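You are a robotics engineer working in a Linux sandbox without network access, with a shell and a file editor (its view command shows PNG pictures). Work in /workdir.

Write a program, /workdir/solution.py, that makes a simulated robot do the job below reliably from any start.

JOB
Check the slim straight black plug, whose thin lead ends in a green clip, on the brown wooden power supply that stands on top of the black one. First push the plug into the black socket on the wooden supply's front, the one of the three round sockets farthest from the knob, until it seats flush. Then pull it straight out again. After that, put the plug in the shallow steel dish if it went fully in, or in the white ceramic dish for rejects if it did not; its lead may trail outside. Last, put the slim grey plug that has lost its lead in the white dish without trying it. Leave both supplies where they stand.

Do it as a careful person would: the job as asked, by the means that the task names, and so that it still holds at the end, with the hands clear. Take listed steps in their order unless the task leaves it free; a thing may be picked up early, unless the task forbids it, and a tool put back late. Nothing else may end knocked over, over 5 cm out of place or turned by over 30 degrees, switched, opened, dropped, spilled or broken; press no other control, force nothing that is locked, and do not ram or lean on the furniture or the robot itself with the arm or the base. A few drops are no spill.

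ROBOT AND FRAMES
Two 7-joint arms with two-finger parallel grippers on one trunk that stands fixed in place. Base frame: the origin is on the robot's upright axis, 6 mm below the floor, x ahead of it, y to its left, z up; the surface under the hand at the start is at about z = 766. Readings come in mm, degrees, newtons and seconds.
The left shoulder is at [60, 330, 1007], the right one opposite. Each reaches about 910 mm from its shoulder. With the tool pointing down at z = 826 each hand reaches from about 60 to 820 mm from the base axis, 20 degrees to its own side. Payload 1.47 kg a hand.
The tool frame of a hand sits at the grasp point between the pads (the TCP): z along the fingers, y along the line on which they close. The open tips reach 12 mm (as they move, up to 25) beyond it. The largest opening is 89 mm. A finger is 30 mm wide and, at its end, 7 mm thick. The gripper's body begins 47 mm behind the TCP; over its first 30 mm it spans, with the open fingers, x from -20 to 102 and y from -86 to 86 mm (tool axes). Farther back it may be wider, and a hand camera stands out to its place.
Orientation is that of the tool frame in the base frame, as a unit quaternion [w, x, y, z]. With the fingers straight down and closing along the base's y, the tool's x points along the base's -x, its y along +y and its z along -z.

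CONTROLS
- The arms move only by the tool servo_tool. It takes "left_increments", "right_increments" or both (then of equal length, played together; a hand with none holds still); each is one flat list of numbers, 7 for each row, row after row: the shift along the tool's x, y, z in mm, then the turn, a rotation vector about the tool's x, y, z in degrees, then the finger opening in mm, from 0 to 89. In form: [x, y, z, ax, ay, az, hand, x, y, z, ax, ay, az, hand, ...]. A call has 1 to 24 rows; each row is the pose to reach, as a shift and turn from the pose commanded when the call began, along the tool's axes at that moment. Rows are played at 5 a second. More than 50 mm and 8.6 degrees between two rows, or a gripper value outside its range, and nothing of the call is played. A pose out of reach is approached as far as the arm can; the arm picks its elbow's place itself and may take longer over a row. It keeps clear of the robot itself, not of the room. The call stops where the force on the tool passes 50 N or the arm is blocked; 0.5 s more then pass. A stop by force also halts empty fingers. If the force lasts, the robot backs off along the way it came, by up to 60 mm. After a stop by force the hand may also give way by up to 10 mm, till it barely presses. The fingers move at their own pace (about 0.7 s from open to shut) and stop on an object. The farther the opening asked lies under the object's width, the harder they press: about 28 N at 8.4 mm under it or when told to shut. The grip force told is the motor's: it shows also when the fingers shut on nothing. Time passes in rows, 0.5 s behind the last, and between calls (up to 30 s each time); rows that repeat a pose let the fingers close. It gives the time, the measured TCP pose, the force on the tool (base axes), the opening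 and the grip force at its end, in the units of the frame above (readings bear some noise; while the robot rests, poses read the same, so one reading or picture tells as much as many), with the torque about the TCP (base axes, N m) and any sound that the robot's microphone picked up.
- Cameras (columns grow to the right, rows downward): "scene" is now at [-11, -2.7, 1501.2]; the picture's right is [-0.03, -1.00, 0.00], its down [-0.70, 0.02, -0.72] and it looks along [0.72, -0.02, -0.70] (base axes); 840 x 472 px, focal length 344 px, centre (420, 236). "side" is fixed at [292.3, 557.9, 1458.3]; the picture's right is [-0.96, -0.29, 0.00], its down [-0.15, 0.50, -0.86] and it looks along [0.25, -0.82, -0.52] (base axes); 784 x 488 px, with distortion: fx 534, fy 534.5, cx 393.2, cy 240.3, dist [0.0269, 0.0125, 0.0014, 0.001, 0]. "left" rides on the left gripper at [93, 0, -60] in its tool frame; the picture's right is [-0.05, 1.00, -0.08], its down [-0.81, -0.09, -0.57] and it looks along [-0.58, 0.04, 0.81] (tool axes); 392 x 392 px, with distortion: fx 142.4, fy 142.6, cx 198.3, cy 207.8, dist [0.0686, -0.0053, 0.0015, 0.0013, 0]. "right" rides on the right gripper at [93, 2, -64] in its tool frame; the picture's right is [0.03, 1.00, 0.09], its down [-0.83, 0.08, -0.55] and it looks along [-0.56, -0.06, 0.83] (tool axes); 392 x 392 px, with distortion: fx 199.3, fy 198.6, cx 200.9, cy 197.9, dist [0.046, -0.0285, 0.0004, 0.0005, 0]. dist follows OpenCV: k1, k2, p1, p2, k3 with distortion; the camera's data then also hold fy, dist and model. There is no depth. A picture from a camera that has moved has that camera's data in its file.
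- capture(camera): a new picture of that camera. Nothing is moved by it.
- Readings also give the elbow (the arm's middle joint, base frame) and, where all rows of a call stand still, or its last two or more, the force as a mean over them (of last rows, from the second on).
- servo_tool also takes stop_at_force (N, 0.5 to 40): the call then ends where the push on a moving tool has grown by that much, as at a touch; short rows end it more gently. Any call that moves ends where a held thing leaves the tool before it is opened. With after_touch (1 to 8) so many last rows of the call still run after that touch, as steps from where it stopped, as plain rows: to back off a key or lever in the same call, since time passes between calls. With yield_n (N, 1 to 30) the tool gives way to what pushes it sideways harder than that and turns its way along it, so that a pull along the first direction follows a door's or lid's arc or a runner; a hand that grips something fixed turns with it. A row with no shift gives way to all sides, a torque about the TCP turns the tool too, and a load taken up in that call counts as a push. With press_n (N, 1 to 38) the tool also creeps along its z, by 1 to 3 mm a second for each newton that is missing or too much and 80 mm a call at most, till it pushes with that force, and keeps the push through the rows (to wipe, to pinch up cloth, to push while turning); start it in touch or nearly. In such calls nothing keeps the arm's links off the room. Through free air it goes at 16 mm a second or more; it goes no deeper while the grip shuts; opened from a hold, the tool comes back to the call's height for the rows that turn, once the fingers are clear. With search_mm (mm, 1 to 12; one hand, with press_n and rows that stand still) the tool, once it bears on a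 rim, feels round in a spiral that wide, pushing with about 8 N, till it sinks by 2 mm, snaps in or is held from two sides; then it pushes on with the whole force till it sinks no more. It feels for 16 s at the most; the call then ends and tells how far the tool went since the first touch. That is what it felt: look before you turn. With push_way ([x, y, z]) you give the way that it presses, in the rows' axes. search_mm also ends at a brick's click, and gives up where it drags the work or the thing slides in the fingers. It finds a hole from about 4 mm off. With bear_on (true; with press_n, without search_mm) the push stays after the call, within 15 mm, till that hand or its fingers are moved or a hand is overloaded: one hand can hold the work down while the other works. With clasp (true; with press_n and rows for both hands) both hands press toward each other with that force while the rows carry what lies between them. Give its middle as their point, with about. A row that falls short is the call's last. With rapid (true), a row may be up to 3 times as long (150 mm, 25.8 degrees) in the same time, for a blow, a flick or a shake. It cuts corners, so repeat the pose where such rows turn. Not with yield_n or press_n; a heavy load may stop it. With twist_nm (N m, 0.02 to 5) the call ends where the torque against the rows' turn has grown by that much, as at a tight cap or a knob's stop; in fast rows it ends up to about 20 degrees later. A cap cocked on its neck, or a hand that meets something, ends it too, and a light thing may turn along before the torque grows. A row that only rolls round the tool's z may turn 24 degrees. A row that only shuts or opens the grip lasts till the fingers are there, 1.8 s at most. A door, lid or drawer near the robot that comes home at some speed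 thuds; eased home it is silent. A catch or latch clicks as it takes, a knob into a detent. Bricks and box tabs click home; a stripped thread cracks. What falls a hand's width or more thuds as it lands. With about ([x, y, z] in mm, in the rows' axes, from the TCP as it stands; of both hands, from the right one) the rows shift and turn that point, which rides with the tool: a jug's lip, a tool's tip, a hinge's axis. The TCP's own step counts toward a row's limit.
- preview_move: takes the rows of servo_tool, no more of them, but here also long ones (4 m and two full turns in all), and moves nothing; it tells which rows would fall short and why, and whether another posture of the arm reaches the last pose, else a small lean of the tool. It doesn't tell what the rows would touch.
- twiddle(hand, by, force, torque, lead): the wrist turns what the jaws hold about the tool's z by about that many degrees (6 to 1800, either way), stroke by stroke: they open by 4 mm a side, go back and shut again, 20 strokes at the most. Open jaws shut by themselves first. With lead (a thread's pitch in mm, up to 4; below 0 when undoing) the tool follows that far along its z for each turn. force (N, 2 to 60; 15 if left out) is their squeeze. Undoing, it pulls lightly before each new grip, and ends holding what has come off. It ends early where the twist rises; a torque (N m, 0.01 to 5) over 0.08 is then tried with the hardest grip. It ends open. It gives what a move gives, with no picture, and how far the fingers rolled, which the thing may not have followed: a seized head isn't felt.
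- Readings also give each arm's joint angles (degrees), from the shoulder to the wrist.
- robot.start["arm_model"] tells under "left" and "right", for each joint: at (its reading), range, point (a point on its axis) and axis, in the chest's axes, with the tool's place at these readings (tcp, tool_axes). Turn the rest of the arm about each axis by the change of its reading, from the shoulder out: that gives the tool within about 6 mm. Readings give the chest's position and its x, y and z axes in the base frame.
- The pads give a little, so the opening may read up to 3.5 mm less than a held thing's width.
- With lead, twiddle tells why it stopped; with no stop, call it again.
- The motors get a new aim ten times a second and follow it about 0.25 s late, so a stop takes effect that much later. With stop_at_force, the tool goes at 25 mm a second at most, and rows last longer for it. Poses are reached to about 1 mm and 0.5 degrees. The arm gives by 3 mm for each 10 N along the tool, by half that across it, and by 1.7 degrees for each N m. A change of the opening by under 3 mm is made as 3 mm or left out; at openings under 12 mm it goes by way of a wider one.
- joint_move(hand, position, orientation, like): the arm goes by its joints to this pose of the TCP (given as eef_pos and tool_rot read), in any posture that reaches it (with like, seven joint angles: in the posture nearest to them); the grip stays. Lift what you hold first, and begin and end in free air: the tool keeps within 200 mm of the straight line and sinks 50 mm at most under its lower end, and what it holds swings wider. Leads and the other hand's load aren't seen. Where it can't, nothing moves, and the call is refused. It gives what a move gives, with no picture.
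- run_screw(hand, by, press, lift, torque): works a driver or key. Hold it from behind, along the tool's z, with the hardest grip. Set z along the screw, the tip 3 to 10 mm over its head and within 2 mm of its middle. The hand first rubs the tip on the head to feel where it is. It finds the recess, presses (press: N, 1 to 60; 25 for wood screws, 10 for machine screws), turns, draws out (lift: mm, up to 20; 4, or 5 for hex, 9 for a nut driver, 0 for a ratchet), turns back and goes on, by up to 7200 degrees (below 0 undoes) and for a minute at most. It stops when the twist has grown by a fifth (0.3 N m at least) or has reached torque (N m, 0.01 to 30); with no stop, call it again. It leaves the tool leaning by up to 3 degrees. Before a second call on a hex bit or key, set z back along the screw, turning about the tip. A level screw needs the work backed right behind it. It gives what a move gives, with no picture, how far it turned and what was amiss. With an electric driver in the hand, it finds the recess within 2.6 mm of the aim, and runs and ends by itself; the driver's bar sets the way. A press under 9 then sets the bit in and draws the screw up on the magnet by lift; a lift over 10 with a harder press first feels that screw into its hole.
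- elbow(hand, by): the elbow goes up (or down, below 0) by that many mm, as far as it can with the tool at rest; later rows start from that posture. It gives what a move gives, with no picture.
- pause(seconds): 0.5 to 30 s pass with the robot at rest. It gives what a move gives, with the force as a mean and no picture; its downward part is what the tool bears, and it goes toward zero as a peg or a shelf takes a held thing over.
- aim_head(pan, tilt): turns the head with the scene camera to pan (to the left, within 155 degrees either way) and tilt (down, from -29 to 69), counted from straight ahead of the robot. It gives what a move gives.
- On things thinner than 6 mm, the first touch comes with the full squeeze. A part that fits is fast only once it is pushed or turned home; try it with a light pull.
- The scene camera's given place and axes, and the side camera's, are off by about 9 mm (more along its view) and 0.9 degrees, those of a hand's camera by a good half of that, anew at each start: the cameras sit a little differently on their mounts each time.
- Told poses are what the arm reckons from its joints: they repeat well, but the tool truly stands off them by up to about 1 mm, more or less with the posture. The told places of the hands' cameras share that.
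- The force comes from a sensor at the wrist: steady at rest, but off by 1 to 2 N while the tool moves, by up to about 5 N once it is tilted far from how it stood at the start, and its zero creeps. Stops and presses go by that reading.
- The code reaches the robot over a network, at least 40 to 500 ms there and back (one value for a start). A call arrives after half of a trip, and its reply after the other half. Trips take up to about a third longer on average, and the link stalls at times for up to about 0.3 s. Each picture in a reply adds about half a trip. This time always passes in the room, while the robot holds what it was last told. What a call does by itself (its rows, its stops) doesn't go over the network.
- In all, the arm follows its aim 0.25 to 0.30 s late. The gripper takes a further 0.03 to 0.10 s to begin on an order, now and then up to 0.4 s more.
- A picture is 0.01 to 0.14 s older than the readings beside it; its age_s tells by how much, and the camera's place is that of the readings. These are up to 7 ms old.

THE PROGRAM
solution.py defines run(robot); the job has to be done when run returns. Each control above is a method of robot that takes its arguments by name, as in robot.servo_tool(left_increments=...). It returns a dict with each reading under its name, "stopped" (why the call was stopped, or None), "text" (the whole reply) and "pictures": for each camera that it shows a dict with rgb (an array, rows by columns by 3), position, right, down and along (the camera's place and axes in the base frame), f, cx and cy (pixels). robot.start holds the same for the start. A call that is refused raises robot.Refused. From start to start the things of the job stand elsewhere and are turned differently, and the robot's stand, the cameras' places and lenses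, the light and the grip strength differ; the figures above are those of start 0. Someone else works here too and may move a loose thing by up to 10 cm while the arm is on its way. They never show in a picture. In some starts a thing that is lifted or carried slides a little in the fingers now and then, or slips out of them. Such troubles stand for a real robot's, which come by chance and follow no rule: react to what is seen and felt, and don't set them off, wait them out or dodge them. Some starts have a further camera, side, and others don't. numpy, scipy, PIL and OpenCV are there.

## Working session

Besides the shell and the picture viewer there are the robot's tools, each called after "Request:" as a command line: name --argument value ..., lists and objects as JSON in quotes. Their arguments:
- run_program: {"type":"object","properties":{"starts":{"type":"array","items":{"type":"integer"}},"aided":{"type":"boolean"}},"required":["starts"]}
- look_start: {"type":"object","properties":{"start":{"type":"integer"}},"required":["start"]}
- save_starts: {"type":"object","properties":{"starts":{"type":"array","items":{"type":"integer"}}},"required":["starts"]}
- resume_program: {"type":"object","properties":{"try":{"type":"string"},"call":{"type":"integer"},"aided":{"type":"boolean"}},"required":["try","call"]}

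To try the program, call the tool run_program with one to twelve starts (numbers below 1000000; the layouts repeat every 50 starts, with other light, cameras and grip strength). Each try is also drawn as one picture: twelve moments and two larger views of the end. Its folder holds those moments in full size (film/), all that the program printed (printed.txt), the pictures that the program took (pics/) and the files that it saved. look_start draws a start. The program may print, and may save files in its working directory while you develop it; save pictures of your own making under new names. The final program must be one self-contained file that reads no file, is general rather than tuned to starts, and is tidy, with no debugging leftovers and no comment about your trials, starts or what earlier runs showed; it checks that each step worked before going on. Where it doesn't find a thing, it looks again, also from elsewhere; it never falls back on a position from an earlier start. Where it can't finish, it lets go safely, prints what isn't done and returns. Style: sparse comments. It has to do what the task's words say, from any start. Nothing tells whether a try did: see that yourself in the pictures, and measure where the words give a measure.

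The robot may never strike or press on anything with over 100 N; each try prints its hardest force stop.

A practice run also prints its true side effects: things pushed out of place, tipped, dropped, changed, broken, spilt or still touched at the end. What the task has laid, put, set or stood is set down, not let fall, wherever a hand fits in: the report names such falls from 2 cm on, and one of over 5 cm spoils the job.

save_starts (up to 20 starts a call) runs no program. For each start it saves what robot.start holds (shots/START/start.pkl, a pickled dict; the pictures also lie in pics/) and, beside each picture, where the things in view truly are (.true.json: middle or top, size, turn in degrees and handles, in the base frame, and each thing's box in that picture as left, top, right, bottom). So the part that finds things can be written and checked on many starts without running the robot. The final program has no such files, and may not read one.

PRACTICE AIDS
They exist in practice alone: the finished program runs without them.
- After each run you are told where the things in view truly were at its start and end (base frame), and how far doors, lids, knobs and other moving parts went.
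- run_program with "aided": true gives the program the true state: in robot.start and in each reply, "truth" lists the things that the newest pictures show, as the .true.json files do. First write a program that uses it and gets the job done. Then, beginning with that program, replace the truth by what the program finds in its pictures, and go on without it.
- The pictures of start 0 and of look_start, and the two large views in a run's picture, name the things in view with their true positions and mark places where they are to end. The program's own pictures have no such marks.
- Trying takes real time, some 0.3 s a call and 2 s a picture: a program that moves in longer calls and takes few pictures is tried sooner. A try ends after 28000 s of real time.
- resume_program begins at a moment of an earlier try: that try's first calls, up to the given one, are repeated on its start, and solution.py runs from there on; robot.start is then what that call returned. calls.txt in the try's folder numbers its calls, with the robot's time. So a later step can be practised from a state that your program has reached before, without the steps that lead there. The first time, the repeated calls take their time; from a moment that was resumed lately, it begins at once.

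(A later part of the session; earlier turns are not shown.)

Request:
run_program --starts '[20,21,22,23,24,25,26,27,28,29]'

```text
start 20: the program ran to its end; ended at 314 s after 154 calls; force stops 0; side effects: none; picture: runs/044_start20/film.png
truly, at the start (base frame, mm): straight black plug middle [543.0, -49.0, 762.0], turned -1.0 degrees; wooden power supply middle [873.0, -99.0, 931.0], turned -91.0 degrees; steel parts dish middle [487.0, -183.0, 767.0], turned 177.0 degrees; straight grey plug middle [486.0, 29.0, 761.0], turned -97.0 degrees; white solvent dish middle [399.0, 99.0, 775.0], turned 150.0 degrees
truly, at the end (base frame, mm): straight black plug middle [487.0, -185.0, 767.0], turned 10.0 degrees; wooden power supply middle [873.0, -99.0, 931.0], turned -91.0 degrees; steel parts dish middle [488.0, -183.0, 767.0], turned 177.0 degrees; straight grey plug middle [398.0, 101.0, 766.0], turned 0.0 degrees; white solvent dish middle [399.0, 99.0, 775.0], turned 150.0 degrees; thin green-clip lead middle [514.0, -188.0, 767.0]; flux tub middle [669.0, -83.0, 774.0], turned -83.0 degrees; test pin lead middle [649.0, 180.0, 759.0]; green test clip middle [454.0, -277.0, 762.0], turned -142.0 degrees; yellow test pin middle [611.0, 278.0, 761.0], turned 148.0 degrees; iron temperature wheel middle [695.0, -149.0, 776.0], turned to 25.0 degrees (shut -125.0, open 125.0); lead junction block middle [730.0, 117.0, 763.0], turned 111.0 degrees; black supply lead middle [742.0, 32.0, 761.0]; red supply lead middle [745.0, 8.0, 763.0]; usb test socket middle [624.0, 304.0, 761.0], turned 172.0 degrees; black crocodile clip middle [659.0, 273.0, 762.0], turned -147.0 degrees
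truly, parts that move: wooden supply switch turns from -12 (shut) to 12 (open) degrees: -12 at the start, -12 to -12 on the way, -12 at the end; wooden supply knob turns from -135 (shut) to 135 (open) degrees: -135 at the start, -135 to -135 on the way, -135 at the end; voltage knob turns from -135 (shut) to 135 (open) degrees: -135 at the start, -135 to -135 on the way, -135 at the end; iron temperature wheel turns from -125 (shut) to 125 (open) degrees: 25 at the start, 25 to 25 on the way, 25 at the end; dc supply switch turns from -12 (shut) to 12 (open) degrees: -12 at the start, -12 to -12 on the way, -12 at the end; tweezer leaf turns from 0 (shut) to 3 (open) degrees: 3.2 at the start, 3.2 to 3.2 on the way, 3.2 at the end; nipper handle turns from 0 (shut) to 30 (open) degrees: 29.8 at the start, 29.8 to 29.8 on the way, 29.8 at the end
The black plug went fully in.
Done.

start 21: the program ran to its end; ended at 300 s after 158 calls; force stops 0; side effects: none; picture: runs/044_start21/film.png
truly, at the start (base frame, mm): straight black plug middle [535.0, -16.0, 773.0], turned 7.0 degrees; wooden power supply middle [872.0, -22.0, 942.0], turned -86.0 degrees; steel parts dish middle [492.0, -177.0, 778.0], turned -167.0 degrees; straight grey plug middle [466.0, 67.0, 772.0], turned -67.0 degrees; white solvent dish middle [331.0, 62.0, 785.0], turned -39.0 degrees
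truly, at the end (base frame, mm): straight black plug middle [489.0, -182.0, 777.0], turned 15.0 degrees; wooden power supply middle [872.0, -22.0, 942.0], turned -86.0 degrees; steel parts dish middle [492.0, -178.0, 778.0], turned -167.0 degrees; straight grey plug middle [331.0, 63.0, 776.0], turned 10.0 degrees; white solvent dish middle [331.0, 62.0, 785.0], turned -39.0 degrees; thin green-clip lead middle [535.0, -171.0, 780.0]; green test clip middle [472.0, -247.0, 773.0], turned -158.0 degrees; flux tub middle [648.0, 38.0, 785.0], turned -25.0 degrees; test pin lead middle [610.0, 225.0, 770.0]; iron temperature wheel middle [700.0, -94.0, 787.0], turned to 25.0 degrees (shut -125.0, open 125.0); yellow test pin middle [559.0, 317.0, 772.0], turned 156.0 degrees; black supply lead middle [722.0, 91.0, 772.0]; red supply lead middle [728.0, 68.0, 773.0]; wooden supply switch middle [784.0, -68.0, 957.0], turned to -12.0 degrees (shut -12.0, open 12.0)
truly, parts that move: wooden supply switch turns from -12 (shut) to 12 (open) degrees: -12 at the start, -12 to -12 on the way, -12 at the end; wooden supply knob turns from -135 (shut) to 135 (open) degrees: -135 at the start, -135 to -135 on the way, -135 at the end; iron temperature wheel turns from -125 (shut) to 125 (open) degrees: 25 at the start, 25 to 25 on the way, 25 at the end; voltage knob turns from -135 (shut) to 135 (open) degrees: -135 at the start, -135 to -135 on the way, -135 at the end; dc supply switch turns from -12 (shut) to 12 (open) degrees: -12 at the start, -12 to -12 on the way, -12 at the end; nipper handle turns from 0 (shut) to 30 (open) degrees: 29.8 at the start, 29.8 to 29.8 on the way, 29.8 at the end; tweezer leaf turns from 0 (shut) to 3 (open) degrees: 3.2 at the start, 3.2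 to 3.2 on the way, 3.2 at the end
The black plug went fully in.
Done.

start 22: the program ran to its end; ended at 323 s after 161 calls; force stops 0; side effects: none; picture: runs/044_start22/film.png
truly, at the start (base frame, mm): straight black plug middle [478.0, -5.0, 758.0], turned 5.0 degrees; wooden power supply middle [812.0, -23.0, 928.0], turned -86.0 degrees; steel parts dish middle [410.0, -58.0, 763.0], turned 13.0 degrees; straight grey plug middle [408.0, 71.0, 758.0], turned -96.0 degrees; white solvent dish middle [302.0, 68.0, 771.0], turned 154.0 degrees
truly, at the end (base frame, mm): straight black plug middle [408.0, -62.0, 764.0], turned 4.0 degrees; wooden power supply middle [812.0, -23.0, 928.0], turned -86.0 degrees; steel parts dish middle [410.0, -58.0, 763.0], turned 13.0 degrees; straight grey plug middle [298.0, 69.0, 762.0], turned 16.0 degrees; white solvent dish middle [302.0, 68.0, 771.0], turned 154.0 degrees; thin green-clip lead middle [474.0, -109.0, 758.0]; flux tub middle [541.0, -29.0, 770.0], turned -143.0 degrees; green test clip middle [404.0, -221.0, 759.0], turned -137.0 degrees; iron temperature wheel middle [639.0, -89.0, 772.0], turned to 25.0 degrees (shut -125.0, open 125.0); test pin lead middle [562.0, 233.0, 756.0]; wooden supply switch middle [724.0, -70.0, 943.0], turned to -12.0 degrees (shut -12.0, open 12.0); wooden supply knob middle [722.0, -73.0, 914.0], turned to -135.0 degrees (shut -135.0, open 135.0); red supply lead middle [674.0, 72.0, 759.0]; black supply lead middle [669.0, 95.0, 758.0]; lead junction block middle [649.0, 179.0, 760.0], turned 117.0 degrees; yellow test pin middle [515.0, 327.0, 758.0], turned 154.0 degrees
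truly, parts that move: wooden supply switch turns from -12 (shut) to 12 (open) degrees: -12 at the start, -12 to -12 on the way, -12 at the end; wooden supply knob turns from -135 (shut) to 135 (open) degrees: -135 at the start, -135 to -135 on the way, -135 at the end; iron temperature wheel turns from -125 (shut) to 125 (open) degrees: 25 at the start, 25 to 25 on the way, 25 at the end; voltage knob turns from -135 (shut) to 135 (open) degrees: -135 at the start, -135 to -135 on the way, -135 at the end; dc supply switch turns from -12 (shut) to 12 (open) degrees: -12 at the start, -12 to -12 on the way, -12 at the end; nipper handle turns from 0 (shut) to 30 (open) degrees: 29.8 at the start, 29.8 to 29.8 on the way, 29.8 at the end; tweezer leaf turns from 0 (shut) to 3 (open) degrees: 3.2 at the start, 3.2 to 3.2 on the way, 3.2 at the end
The black plug went fully in.
Done.

start 23: the program ran to its end; ended at 278 s after 158 calls; force stops 0; side effects: none; picture: runs/044_start23/film.png
truly, at the start (base frame, mm): straight black plug middle [569.0, -94.0, 764.0], turned 0.0 degrees; wooden power supply middle [904.0, -138.0, 933.0], turned -93.0 degrees; steel parts dish middle [440.0, -162.0, 769.0], turned 153.0 degrees; straight grey plug middle [514.0, -15.0, 764.0], turned -100.0 degrees; white solvent dish middle [360.0, 36.0, 777.0], turned 169.0 degrees
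truly, at the end (base frame, mm): straight black plug middle [435.0, -164.0, 768.0], turned -166.0 degrees; wooden power supply middle [904.0, -138.0, 933.0], turned -93.0 degrees; steel parts dish middle [440.0, -162.0, 769.0], turned 153.0 degrees; straight grey plug middle [359.0, 38.0, 768.0], turned 4.0 degrees; white solvent dish middle [360.0, 36.0, 777.0], turned 169.0 degrees; thin green-clip lead middle [511.0, -254.0, 769.0]; flux tub middle [648.0, -130.0, 776.0], turned -101.0 degrees; green test clip middle [485.0, -298.0, 765.0], turned -139.0 degrees; test pin lead middle [671.0, 137.0, 762.0]; yellow test pin middle [631.0, 235.0, 764.0], turned 149.0 degrees
truly, parts that move: wooden supply switch turns from -12 (shut) to 12 (open) degrees: -12 at the start, -12 to -12 on the way, -12 at the end; wooden supply knob turns from -135 (shut) to 135 (open) degrees: -135 at the start, -135 to -135 on the way, -135 at the end; voltage knob turns from -135 (shut) to 135 (open) degrees: -135 at the start, -135 to -135 on the way, -135 at the end; iron temperature wheel turns from -125 (shut) to 125 (open) degrees: 25 at the start, 25 to 25 on the way, 25 at the end; dc supply switch turns from -12 (shut) to 12 (open) degrees: -12 at the start, -12 to -12 on the way, -12 at the end; nipper handle turns from 0 (shut) to 30 (open) degrees: 29.8 at the start, 29.8 to 29.8 on the way, 29.8 at the end; tweezer leaf turns from 0 (shut) to 3 (open) degrees: 3.2 at the start, 3.2 to 3.2 on the way, 3.2 at the end
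The black plug went fully in.
Done.

start 24: the program ran to its end; ended at 309 s after 167 calls; force stops 0; side effects: none; picture: runs/044_start24/film.png
truly, at the start (base frame, mm): straight black plug middle [548.0, -90.0, 757.0], turned -5.0 degrees; wooden power supply middle [877.0, -164.0, 926.0], turned -98.0 degrees; steel parts dish middle [393.0, -144.0, 762.0], turned 101.0 degrees; straight grey plug middle [507.0, -1.0, 757.0], turned -82.0 degrees; white solvent dish middle [445.0, 87.0, 770.0], turned 134.0 degrees
truly, at the end (base frame, mm): straight black plug middle [389.0, -146.0, 762.0], turned 7.0 degrees; wooden power supply middle [876.0, -164.0, 926.0], turned -97.0 degrees; steel parts dish middle [393.0, -144.0, 762.0], turned 101.0 degrees; straight grey plug middle [443.0, 86.0, 761.0], turned 0.0 degrees; white solvent dish middle [445.0, 87.0, 770.0], turned 134.0 degrees; thin green-clip lead middle [485.0, -175.0, 760.0]; flux tub middle [633.0, -104.0, 769.0], turned -64.0 degrees; test pin lead middle [669.0, 131.0, 755.0]; yellow test pin middle [638.0, 231.0, 757.0], turned 144.0 degrees; lead junction block middle [746.0, 63.0, 759.0], turned 107.0 degrees; green test clip middle [443.0, -284.0, 758.0], turned -149.0 degrees; black supply lead middle [752.0, -23.0, 757.0]; usb test socket middle [653.0, 256.0, 757.0], turned 168.0 degrees; red supply lead middle [753.0, -47.0, 758.0]; black crocodile clip middle [686.0, 222.0, 757.0], turned -151.0 degrees; iron temperature wheel middle [693.0, -200.0, 771.0], turned to 25.0 degrees (shut -125.0, open 125.0)
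truly, parts that move: wooden supply switch turns from -12 (shut) to 12 (open) degrees: -12 at the start, -12 to -12 on the way, -12 at the end; wooden supply knob turns from -135 (shut) to 135 (open) degrees: -135 at the start, -135 to -135 on the way, -135 at the end; voltage knob turns from -135 (shut) to 135 (open) degrees: -135 at the start, -135 to -135 on the way, -135 at the end; iron temperature wheel turns from -125 (shut) to 125 (open) degrees: 25 at the start, 25 to 25 on the way, 25 at the end; dc supply switch turns from -12 (shut) to 12 (open) degrees: -12 at the start, -12 to -12 on the way, -12 at the end; nipper handle turns from 0 (shut) to 30 (open) degrees: 29.8 at the start, 29.8 to 29.8 on the way, 29.8 at the end; tweezer leaf turns from 0 (shut) to 3 (open) degrees: 3.2 at the start, 3.2 to 3.2 on the way, 3.2 at the end
The black plug went fully in.
Setback: the grey plug is no longer seen where it was
Done.

start 25: the program ran to its end; ended at 281 s after 159 calls; force stops 0; side effects: none; picture: runs/044_start25/film.png
truly, at the start (base frame, mm): straight black plug middle [550.0, -7.0, 770.0], turned 3.0 degrees; wooden power supply middle [883.0, -36.0, 939.0], turned -87.0 degrees; steel parts dish middle [379.0, -77.0, 775.0], turned 97.0 degrees; straight grey plug middle [480.0, 86.0, 770.0], turned -73.0 degrees; white solvent dish middle [354.0, 59.0, 783.0], turned 85.0 degrees
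truly, at the end (base frame, mm): straight black plug middle [375.0, -79.0, 775.0], turned 12.0 degrees; wooden power supply middle [882.0, -35.0, 939.0], turned -87.0 degrees; steel parts dish middle [380.0, -77.0, 775.0], turned 97.0 degrees; straight grey plug middle [353.0, 59.0, 774.0], turned 5.0 degrees; white solvent dish middle [354.0, 59.0, 783.0], turned 85.0 degrees; thin green-clip lead middle [479.0, -102.0, 773.0]; green test clip middle [467.0, -219.0, 771.0], turned -141.0 degrees; flux tub middle [669.0, 35.0, 782.0], turned -108.0 degrees; iron temperature wheel middle [708.0, -97.0, 784.0], turned to 25.0 degrees (shut -125.0, open 125.0); test pin lead middle [641.0, 228.0, 767.0]; wooden supply switch middle [793.0, -80.0, 954.0], turned to -12.0 degrees (shut -12.0, open 12.0); wooden supply knob middle [791.0, -82.0, 926.0], turned to -135.0 degrees (shut -135.0, open 135.0); red supply lead middle [748.0, 63.0, 771.0]
truly, parts that move: wooden supply switch turns from -12 (shut) to 12 (open) degrees: -12 at the start, -12 to -12 on the way, -12 at the end; wooden supply knob turns from -135 (shut) to 135 (open) degrees: -135 at the start, -135 to -135 on the way, -135 at the end; iron temperature wheel turns from -125 (shut) to 125 (open) degrees: 25 at the start, 25 to 25 on the way, 25 at the end; voltage knob turns from -135 (shut) to 135 (open) degrees: -135 at the start, -135 to -135 on the way, -135 at the end; dc supply switch turns from -12 (shut) to 12 (open) degrees: -12 at the start, -12 to -12 on the way, -12 at the end; nipper handle turns from 0 (shut) to 30 (open) degrees: 29.8 at the start, 29.8 to 29.8 on the way, 29.8 at the end; tweezer leaf turns from 0 (shut) to 3 (open) degrees: 3.2 at the start, 3.2 to 3.2 on the way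, 3.2 at the end
The black plug went fully in.
Done.

start 26: the program ran to its end; ended at 329 s after 156 calls; force stops 0; side effects: none; picture: runs/044_start26/film.png
truly, at the start (base frame, mm): straight black plug middle [559.0, 58.0, 773.0], turned 7.0 degrees; wooden power supply middle [897.0, 50.0, 942.0], turned -87.0 degrees; steel parts dish middle [544.0, -131.0, 778.0], turned 1.0 degrees; straight grey plug middle [485.0, 143.0, 772.0], turned -92.0 degrees; white solvent dish middle [344.0, 133.0, 785.0], turned 50.0 degrees
truly, at the end (base frame, mm): straight black plug middle [545.0, -132.0, 777.0], turned 9.0 degrees; wooden power supply middle [897.0, 50.0, 942.0], turned -87.0 degrees; steel parts dish middle [544.0, -131.0, 778.0], turned 1.0 degrees; straight grey plug middle [344.0, 132.0, 776.0], turned 7.0 degrees; white solvent dish middle [344.0, 133.0, 785.0], turned 50.0 degrees; green test clip middle [486.0, -143.0, 773.0], turned -124.0 degrees; flux tub middle [628.0, 74.0, 785.0], turned -69.0 degrees; thin green-clip lead middle [567.0, -144.0, 773.0]; test pin lead middle [635.0, 299.0, 770.0]; iron temperature wheel middle [723.0, -21.0, 787.0], turned to 25.0 degrees (shut -125.0, open 125.0)
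truly, parts that move: wooden supply switch turns from -12 (shut) to 12 (open) degrees: -12 at the start, -12 to -12 on the way, -12 at the end; wooden supply knob turns from -135 (shut) to 135 (open) degrees: -135 at the start, -135 to -135 on the way, -135 at the end; voltage knob turns from -135 (shut) to 135 (open) degrees: -135 at the start, -135 to -135 on the way, -135 at the end; iron temperature wheel turns from -125 (shut) to 125 (open) degrees: 25 at the start, 25 to 25 on the way, 25 at the end; dc supply switch turns from -12 (shut) to 12 (open) degrees: -12 at the start, -12 to -12 on the way, -12 at the end; nipper handle turns from 0 (shut) to 30 (open) degrees: 29.8 at the start, 29.8 to 29.8 on the way, 29.8 at the end; tweezer leaf turns from 0 (shut) to 3 (open) degrees: 3.2 at the start, 3.2 to 3.2 on the way, 3.2 at the end
The black plug went fully in.
Done.

start 27: the program ran to its end; ended at 311 s after 152 calls; force stops 0; side effects: none; picture: runs/044_start27/film.png
truly, at the start (base frame, mm): straight black plug middle [557.0, 19.0, 760.0], turned 4.0 degrees; wooden power supply middle [894.0, -4.0, 929.0], turned -89.0 degrees; steel parts dish middle [516.0, -234.0, 765.0], turned 92.0 degrees; straight grey plug middle [483.0, 90.0, 760.0], turned -81.0 degrees; white solvent dish middle [359.0, 182.0, 773.0], turned -122.0 degrees
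truly, at the end (base frame, mm): straight black plug middle [516.0, -236.0, 765.0], turned 11.0 degrees; wooden power supply middle [894.0, -4.0, 929.0], turned -89.0 degrees; steel parts dish middle [516.0, -234.0, 765.0], turned 93.0 degrees; straight grey plug middle [358.0, 183.0, 764.0], turned 4.0 degrees; white solvent dish middle [359.0, 182.0, 773.0], turned -122.0 degrees; test pin lead middle [642.0, 256.0, 758.0]; green test clip middle [483.0, -188.0, 761.0], turned -133.0 degrees; yellow test pin middle [596.0, 351.0, 760.0], turned 153.0 degrees; flux tub middle [696.0, 24.0, 772.0], turned -102.0 degrees; usb test socket middle [607.0, 378.0, 760.0], turned 177.0 degrees; black crocodile clip middle [645.0, 349.0, 760.0], turned -142.0 degrees; lead junction block middle [729.0, 201.0, 762.0], turned 116.0 degrees; black supply lead middle [748.0, 117.0, 760.0]; red supply lead middle [753.0, 94.0, 761.0]; iron temperature wheel middle [717.0, -67.0, 774.0], turned to 25.0 degrees (shut -125.0, open 125.0)
truly, parts that move: wooden supply switch turns from -12 (shut) to 12 (open) degrees: -12 at the start, -12 to -12 on the way, -12 at the end; wooden supply knob turns from -135 (shut) to 135 (open) degrees: -135 at the start, -135 to -135 on the way, -135 at the end; voltage knob turns from -135 (shut) to 135 (open) degrees: -135 at the start, -135 to -135 on the way, -135 at the end; iron temperature wheel turns from -125 (shut) to 125 (open) degrees: 25 at the start, 25 to 25 on the way, 25 at the end; dc supply switch turns from -12 (shut) to 12 (open) degrees: -12 at the start, -12 to -12 on the way, -12 at the end; tweezer leaf turns from 0 (shut) to 3 (open) degrees: 3.2 at the start, 3.2 to 3.2 on the way, 3.2 at the end; nipper handle turns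 from 0 (shut) to 30 (open) degrees: 29.8 at the start, 29.8 to 29.8 on the way, 29.8 at the end
The black plug went fully in.
Done.

start 28: the program ran to its end; ended at 293 s after 165 calls; force stops 0; side effects: none; picture: runs/044_start28/film.png
truly, at the start (base frame, mm): straight black plug middle [503.0, -68.0, 775.0], turned -4.0 degrees; wooden power supply middle [833.0, -137.0, 944.0], turned -97.0 degrees; steel parts dish middle [308.0, -93.0, 780.0], turned -102.0 degrees; straight grey plug middle [454.0, 22.0, 774.0], turned -85.0 degrees; white solvent dish middle [292.0, 31.0, 787.0], turned -92.0 degrees; thin green-clip lead middle [412.0, -208.0, 771.0]
truly, at the end (base frame, mm): straight black plug middle [306.0, -97.0, 779.0], turned 22.0 degrees; wooden power supply middle [833.0, -137.0, 944.0], turned -97.0 degrees; steel parts dish middle [308.0, -93.0, 780.0], turned -102.0 degrees; straight grey plug middle [293.0, 31.0, 778.0], turned 17.0 degrees; white solvent dish middle [292.0, 31.0, 787.0], turned -92.0 degrees; thin green-clip lead middle [429.0, -143.0, 775.0]; green test clip middle [402.0, -264.0, 775.0], turned -146.0 degrees; flux tub middle [639.0, -81.0, 786.0], turned -139.0 degrees; iron temperature wheel middle [649.0, -175.0, 789.0], turned to 25.0 degrees (shut -125.0, open 125.0); test pin lead middle [621.0, 155.0, 772.0]; wooden supply knob middle [735.0, -168.0, 931.0], turned to -135.0 degrees (shut -135.0, open 135.0)
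truly, parts that move: wooden supply knob turns from -135 (shut) to 135 (open) degrees: -135 at the start, -135 to -135 on the way, -135 at the end; tweezer leaf turns from 0 (shut) to 3 (open) degrees: 3.2 at the start, 3.2 to 3.2 on the way, 3.2 at the end; wooden supply switch turns from -12 (shut) to 12 (open) degrees: -12 at the start, -12 to -12 on the way, -12 at the end; iron temperature wheel turns from -125 (shut) to 125 (open) degrees: 25 at the start, 25 to 25 on the way, 25 at the end; voltage knob turns from -135 (shut) to 135 (open) degrees: -135 at the start, -135 to -135 on the way, -135 at the end; dc supply switch turns from -12 (shut) to 12 (open) degrees: -12 at the start, -12 to -12 on the way, -12 at the end; nipper handle turns from 0 (shut) to 30 (open) degrees: 29.8 at the start, 29.8 to 29.8 on the way, 29.8 at the end; multimeter dial turns from -150 (shut) to 150 (open) degrees: -60 at the start, -60 to -60 on the way, -60 at the end
The black plug went fully in.
Setback: the grey plug is no longer seen where it was
Done.

start 29: the program ran to its end; ended at 338 s after 165 calls; force stops 0; side effects: none; picture: runs/044_start29/film.png
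truly, at the start (base frame, mm): straight black plug middle [493.0, -84.0, 766.0], turned -4.0 degrees; wooden power supply middle [819.0, -154.0, 936.0], turned -94.0 degrees; steel parts dish middle [394.0, -153.0, 772.0], turned 92.0 degrees; straight grey plug middle [428.0, -1.0, 766.0], turned -93.0 degrees; white solvent dish middle [333.0, 5.0, 779.0], turned -160.0 degrees
truly, at the end (base frame, mm): straight black plug middle [393.0, -155.0, 771.0], turned 7.0 degrees; wooden power supply middle [819.0, -154.0, 936.0], turned -94.0 degrees; steel parts dish middle [394.0, -152.0, 772.0], turned 92.0 degrees; straight grey plug middle [334.0, 7.0, 770.0], turned 9.0 degrees; white solvent dish middle [333.0, 5.0, 779.0], turned -160.0 degrees; thin green-clip lead middle [465.0, -215.0, 768.0]; flux tub middle [564.0, -120.0, 778.0], turned -142.0 degrees; green test clip middle [385.0, -287.0, 767.0], turned -143.0 degrees; iron temperature wheel middle [639.0, -193.0, 780.0], turned to 25.0 degrees (shut -125.0, open 125.0); test pin lead middle [612.0, 138.0, 764.0]; wooden supply switch middle [725.0, -187.0, 951.0], turned to -12.0 degrees (shut -12.0, open 12.0); wooden supply knob middle [723.0, -189.0, 922.0], turned to -135.0 degrees (shut -135.0, open 135.0); red supply lead middle [698.0, -39.0, 767.0]; black supply lead middle [696.0, -15.0, 766.0]; lead junction block middle [690.0, 70.0, 768.0], turned 108.0 degrees; soldering iron middle [699.0, -199.0, 774.0], turned -4.0 degrees
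truly, parts that move: wooden supply switch turns from -12 (shut) to 12 (open) degrees: -12 at the start, -12 to -12 on the way, -12 at the end; wooden supply knob turns from -135 (shut) to 135 (open) degrees: -135 at the start, -135 to -135 on the way, -135 at the end; iron temperature wheel turns from -125 (shut) to 125 (open) degrees: 25 at the start, 25 to 25 on the way, 25 at the end; voltage knob turns from -135 (shut) to 135 (open) degrees: -135 at the start, -135 to -135 on the way, -135 at the end; dc supply switch turns from -12 (shut) to 12 (open) degrees: -12 at the start, -12 to -12 on the way, -12 at the end; tweezer leaf turns from 0 (shut) to 3 (open) degrees: 3.2 at the start, 3.2 to 3.2 on the way, 3.2 at the end; nipper handle turns from 0 (shut) to 30 (open) degrees: 29.8 at the start, 29.8 to 29.8 on the way, 29.8 at the end
The black plug went fully in.
Done.
```

View /workdir/runs/044_start23/film.png

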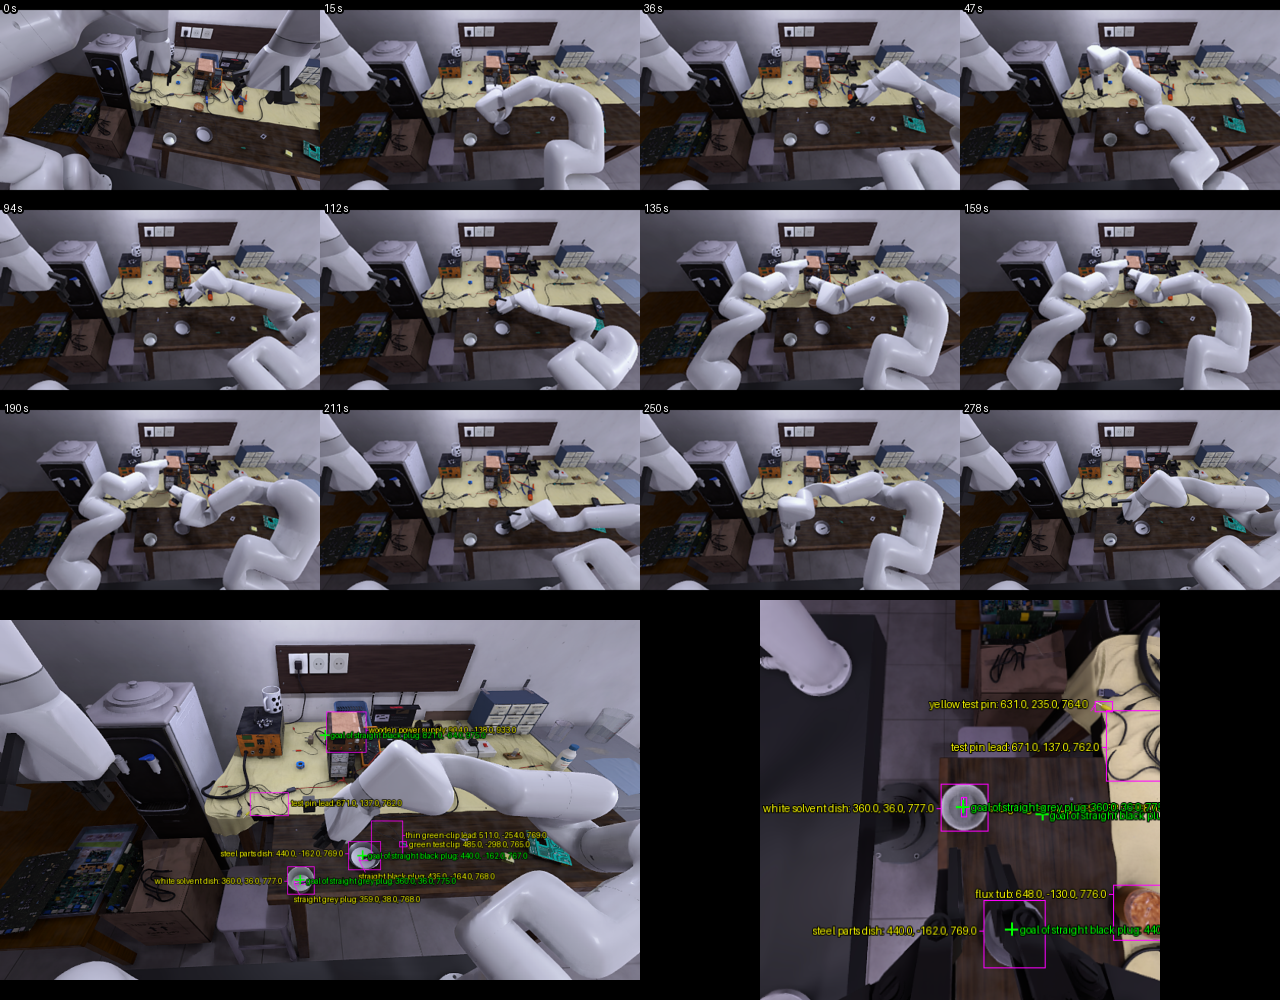

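```bash
cd /workdir && ls runs/044_start23 runs/044_start23/film; sed -n 70,100p runs/044_start23/calls.txt | cut -c1-140
```

```text
runs/044_start23:
calls.txt
film
film.png
pics
printed.txt
solution.py

runs/044_start23/film:
00_0s.png
01_15s.png
02_36s.png
03_47s.png
04_94s.png
05_112s.png
06_135s.png
07_159s.png
08_190s.png
09_211s.png
10_250s.png
11_278s.png
70 155.5 s servo_tool
71 156.6 s servo_tool
72 157.6 s servo_tool
73 158.7 s servo_tool
74 159.7 s servo_tool
75 160.7 s servo_tool
76 161.8 s servo_tool
77 162.8 s servo_tool
78 163.9 s servo_tool
79 164.9 s servo_tool
80 166.0 s servo_tool
81 167.0 s servo_tool
82 168.1 s servo_tool
83 169.9 s servo_tool
84 170.8 s servo_tool
85 171.6 s servo_tool
86 174.9 s servo_tool
87 175.7 s servo_tool
88 177.4 s servo_tool
89 178.4 s servo_tool
90 179.5 s servo_tool
91 181.3 s servo_tool
92 182.3 s servo_tool
93 184.1 s servo_tool
94 185.2 s servo_tool
95 186.2 s servo_tool
96 189.6 s servo_tool
97 192.9 s servo_tool
98 194.2 s servo_tool
99 197.4 s servo_tool
100 200.2 s servo_tool
```

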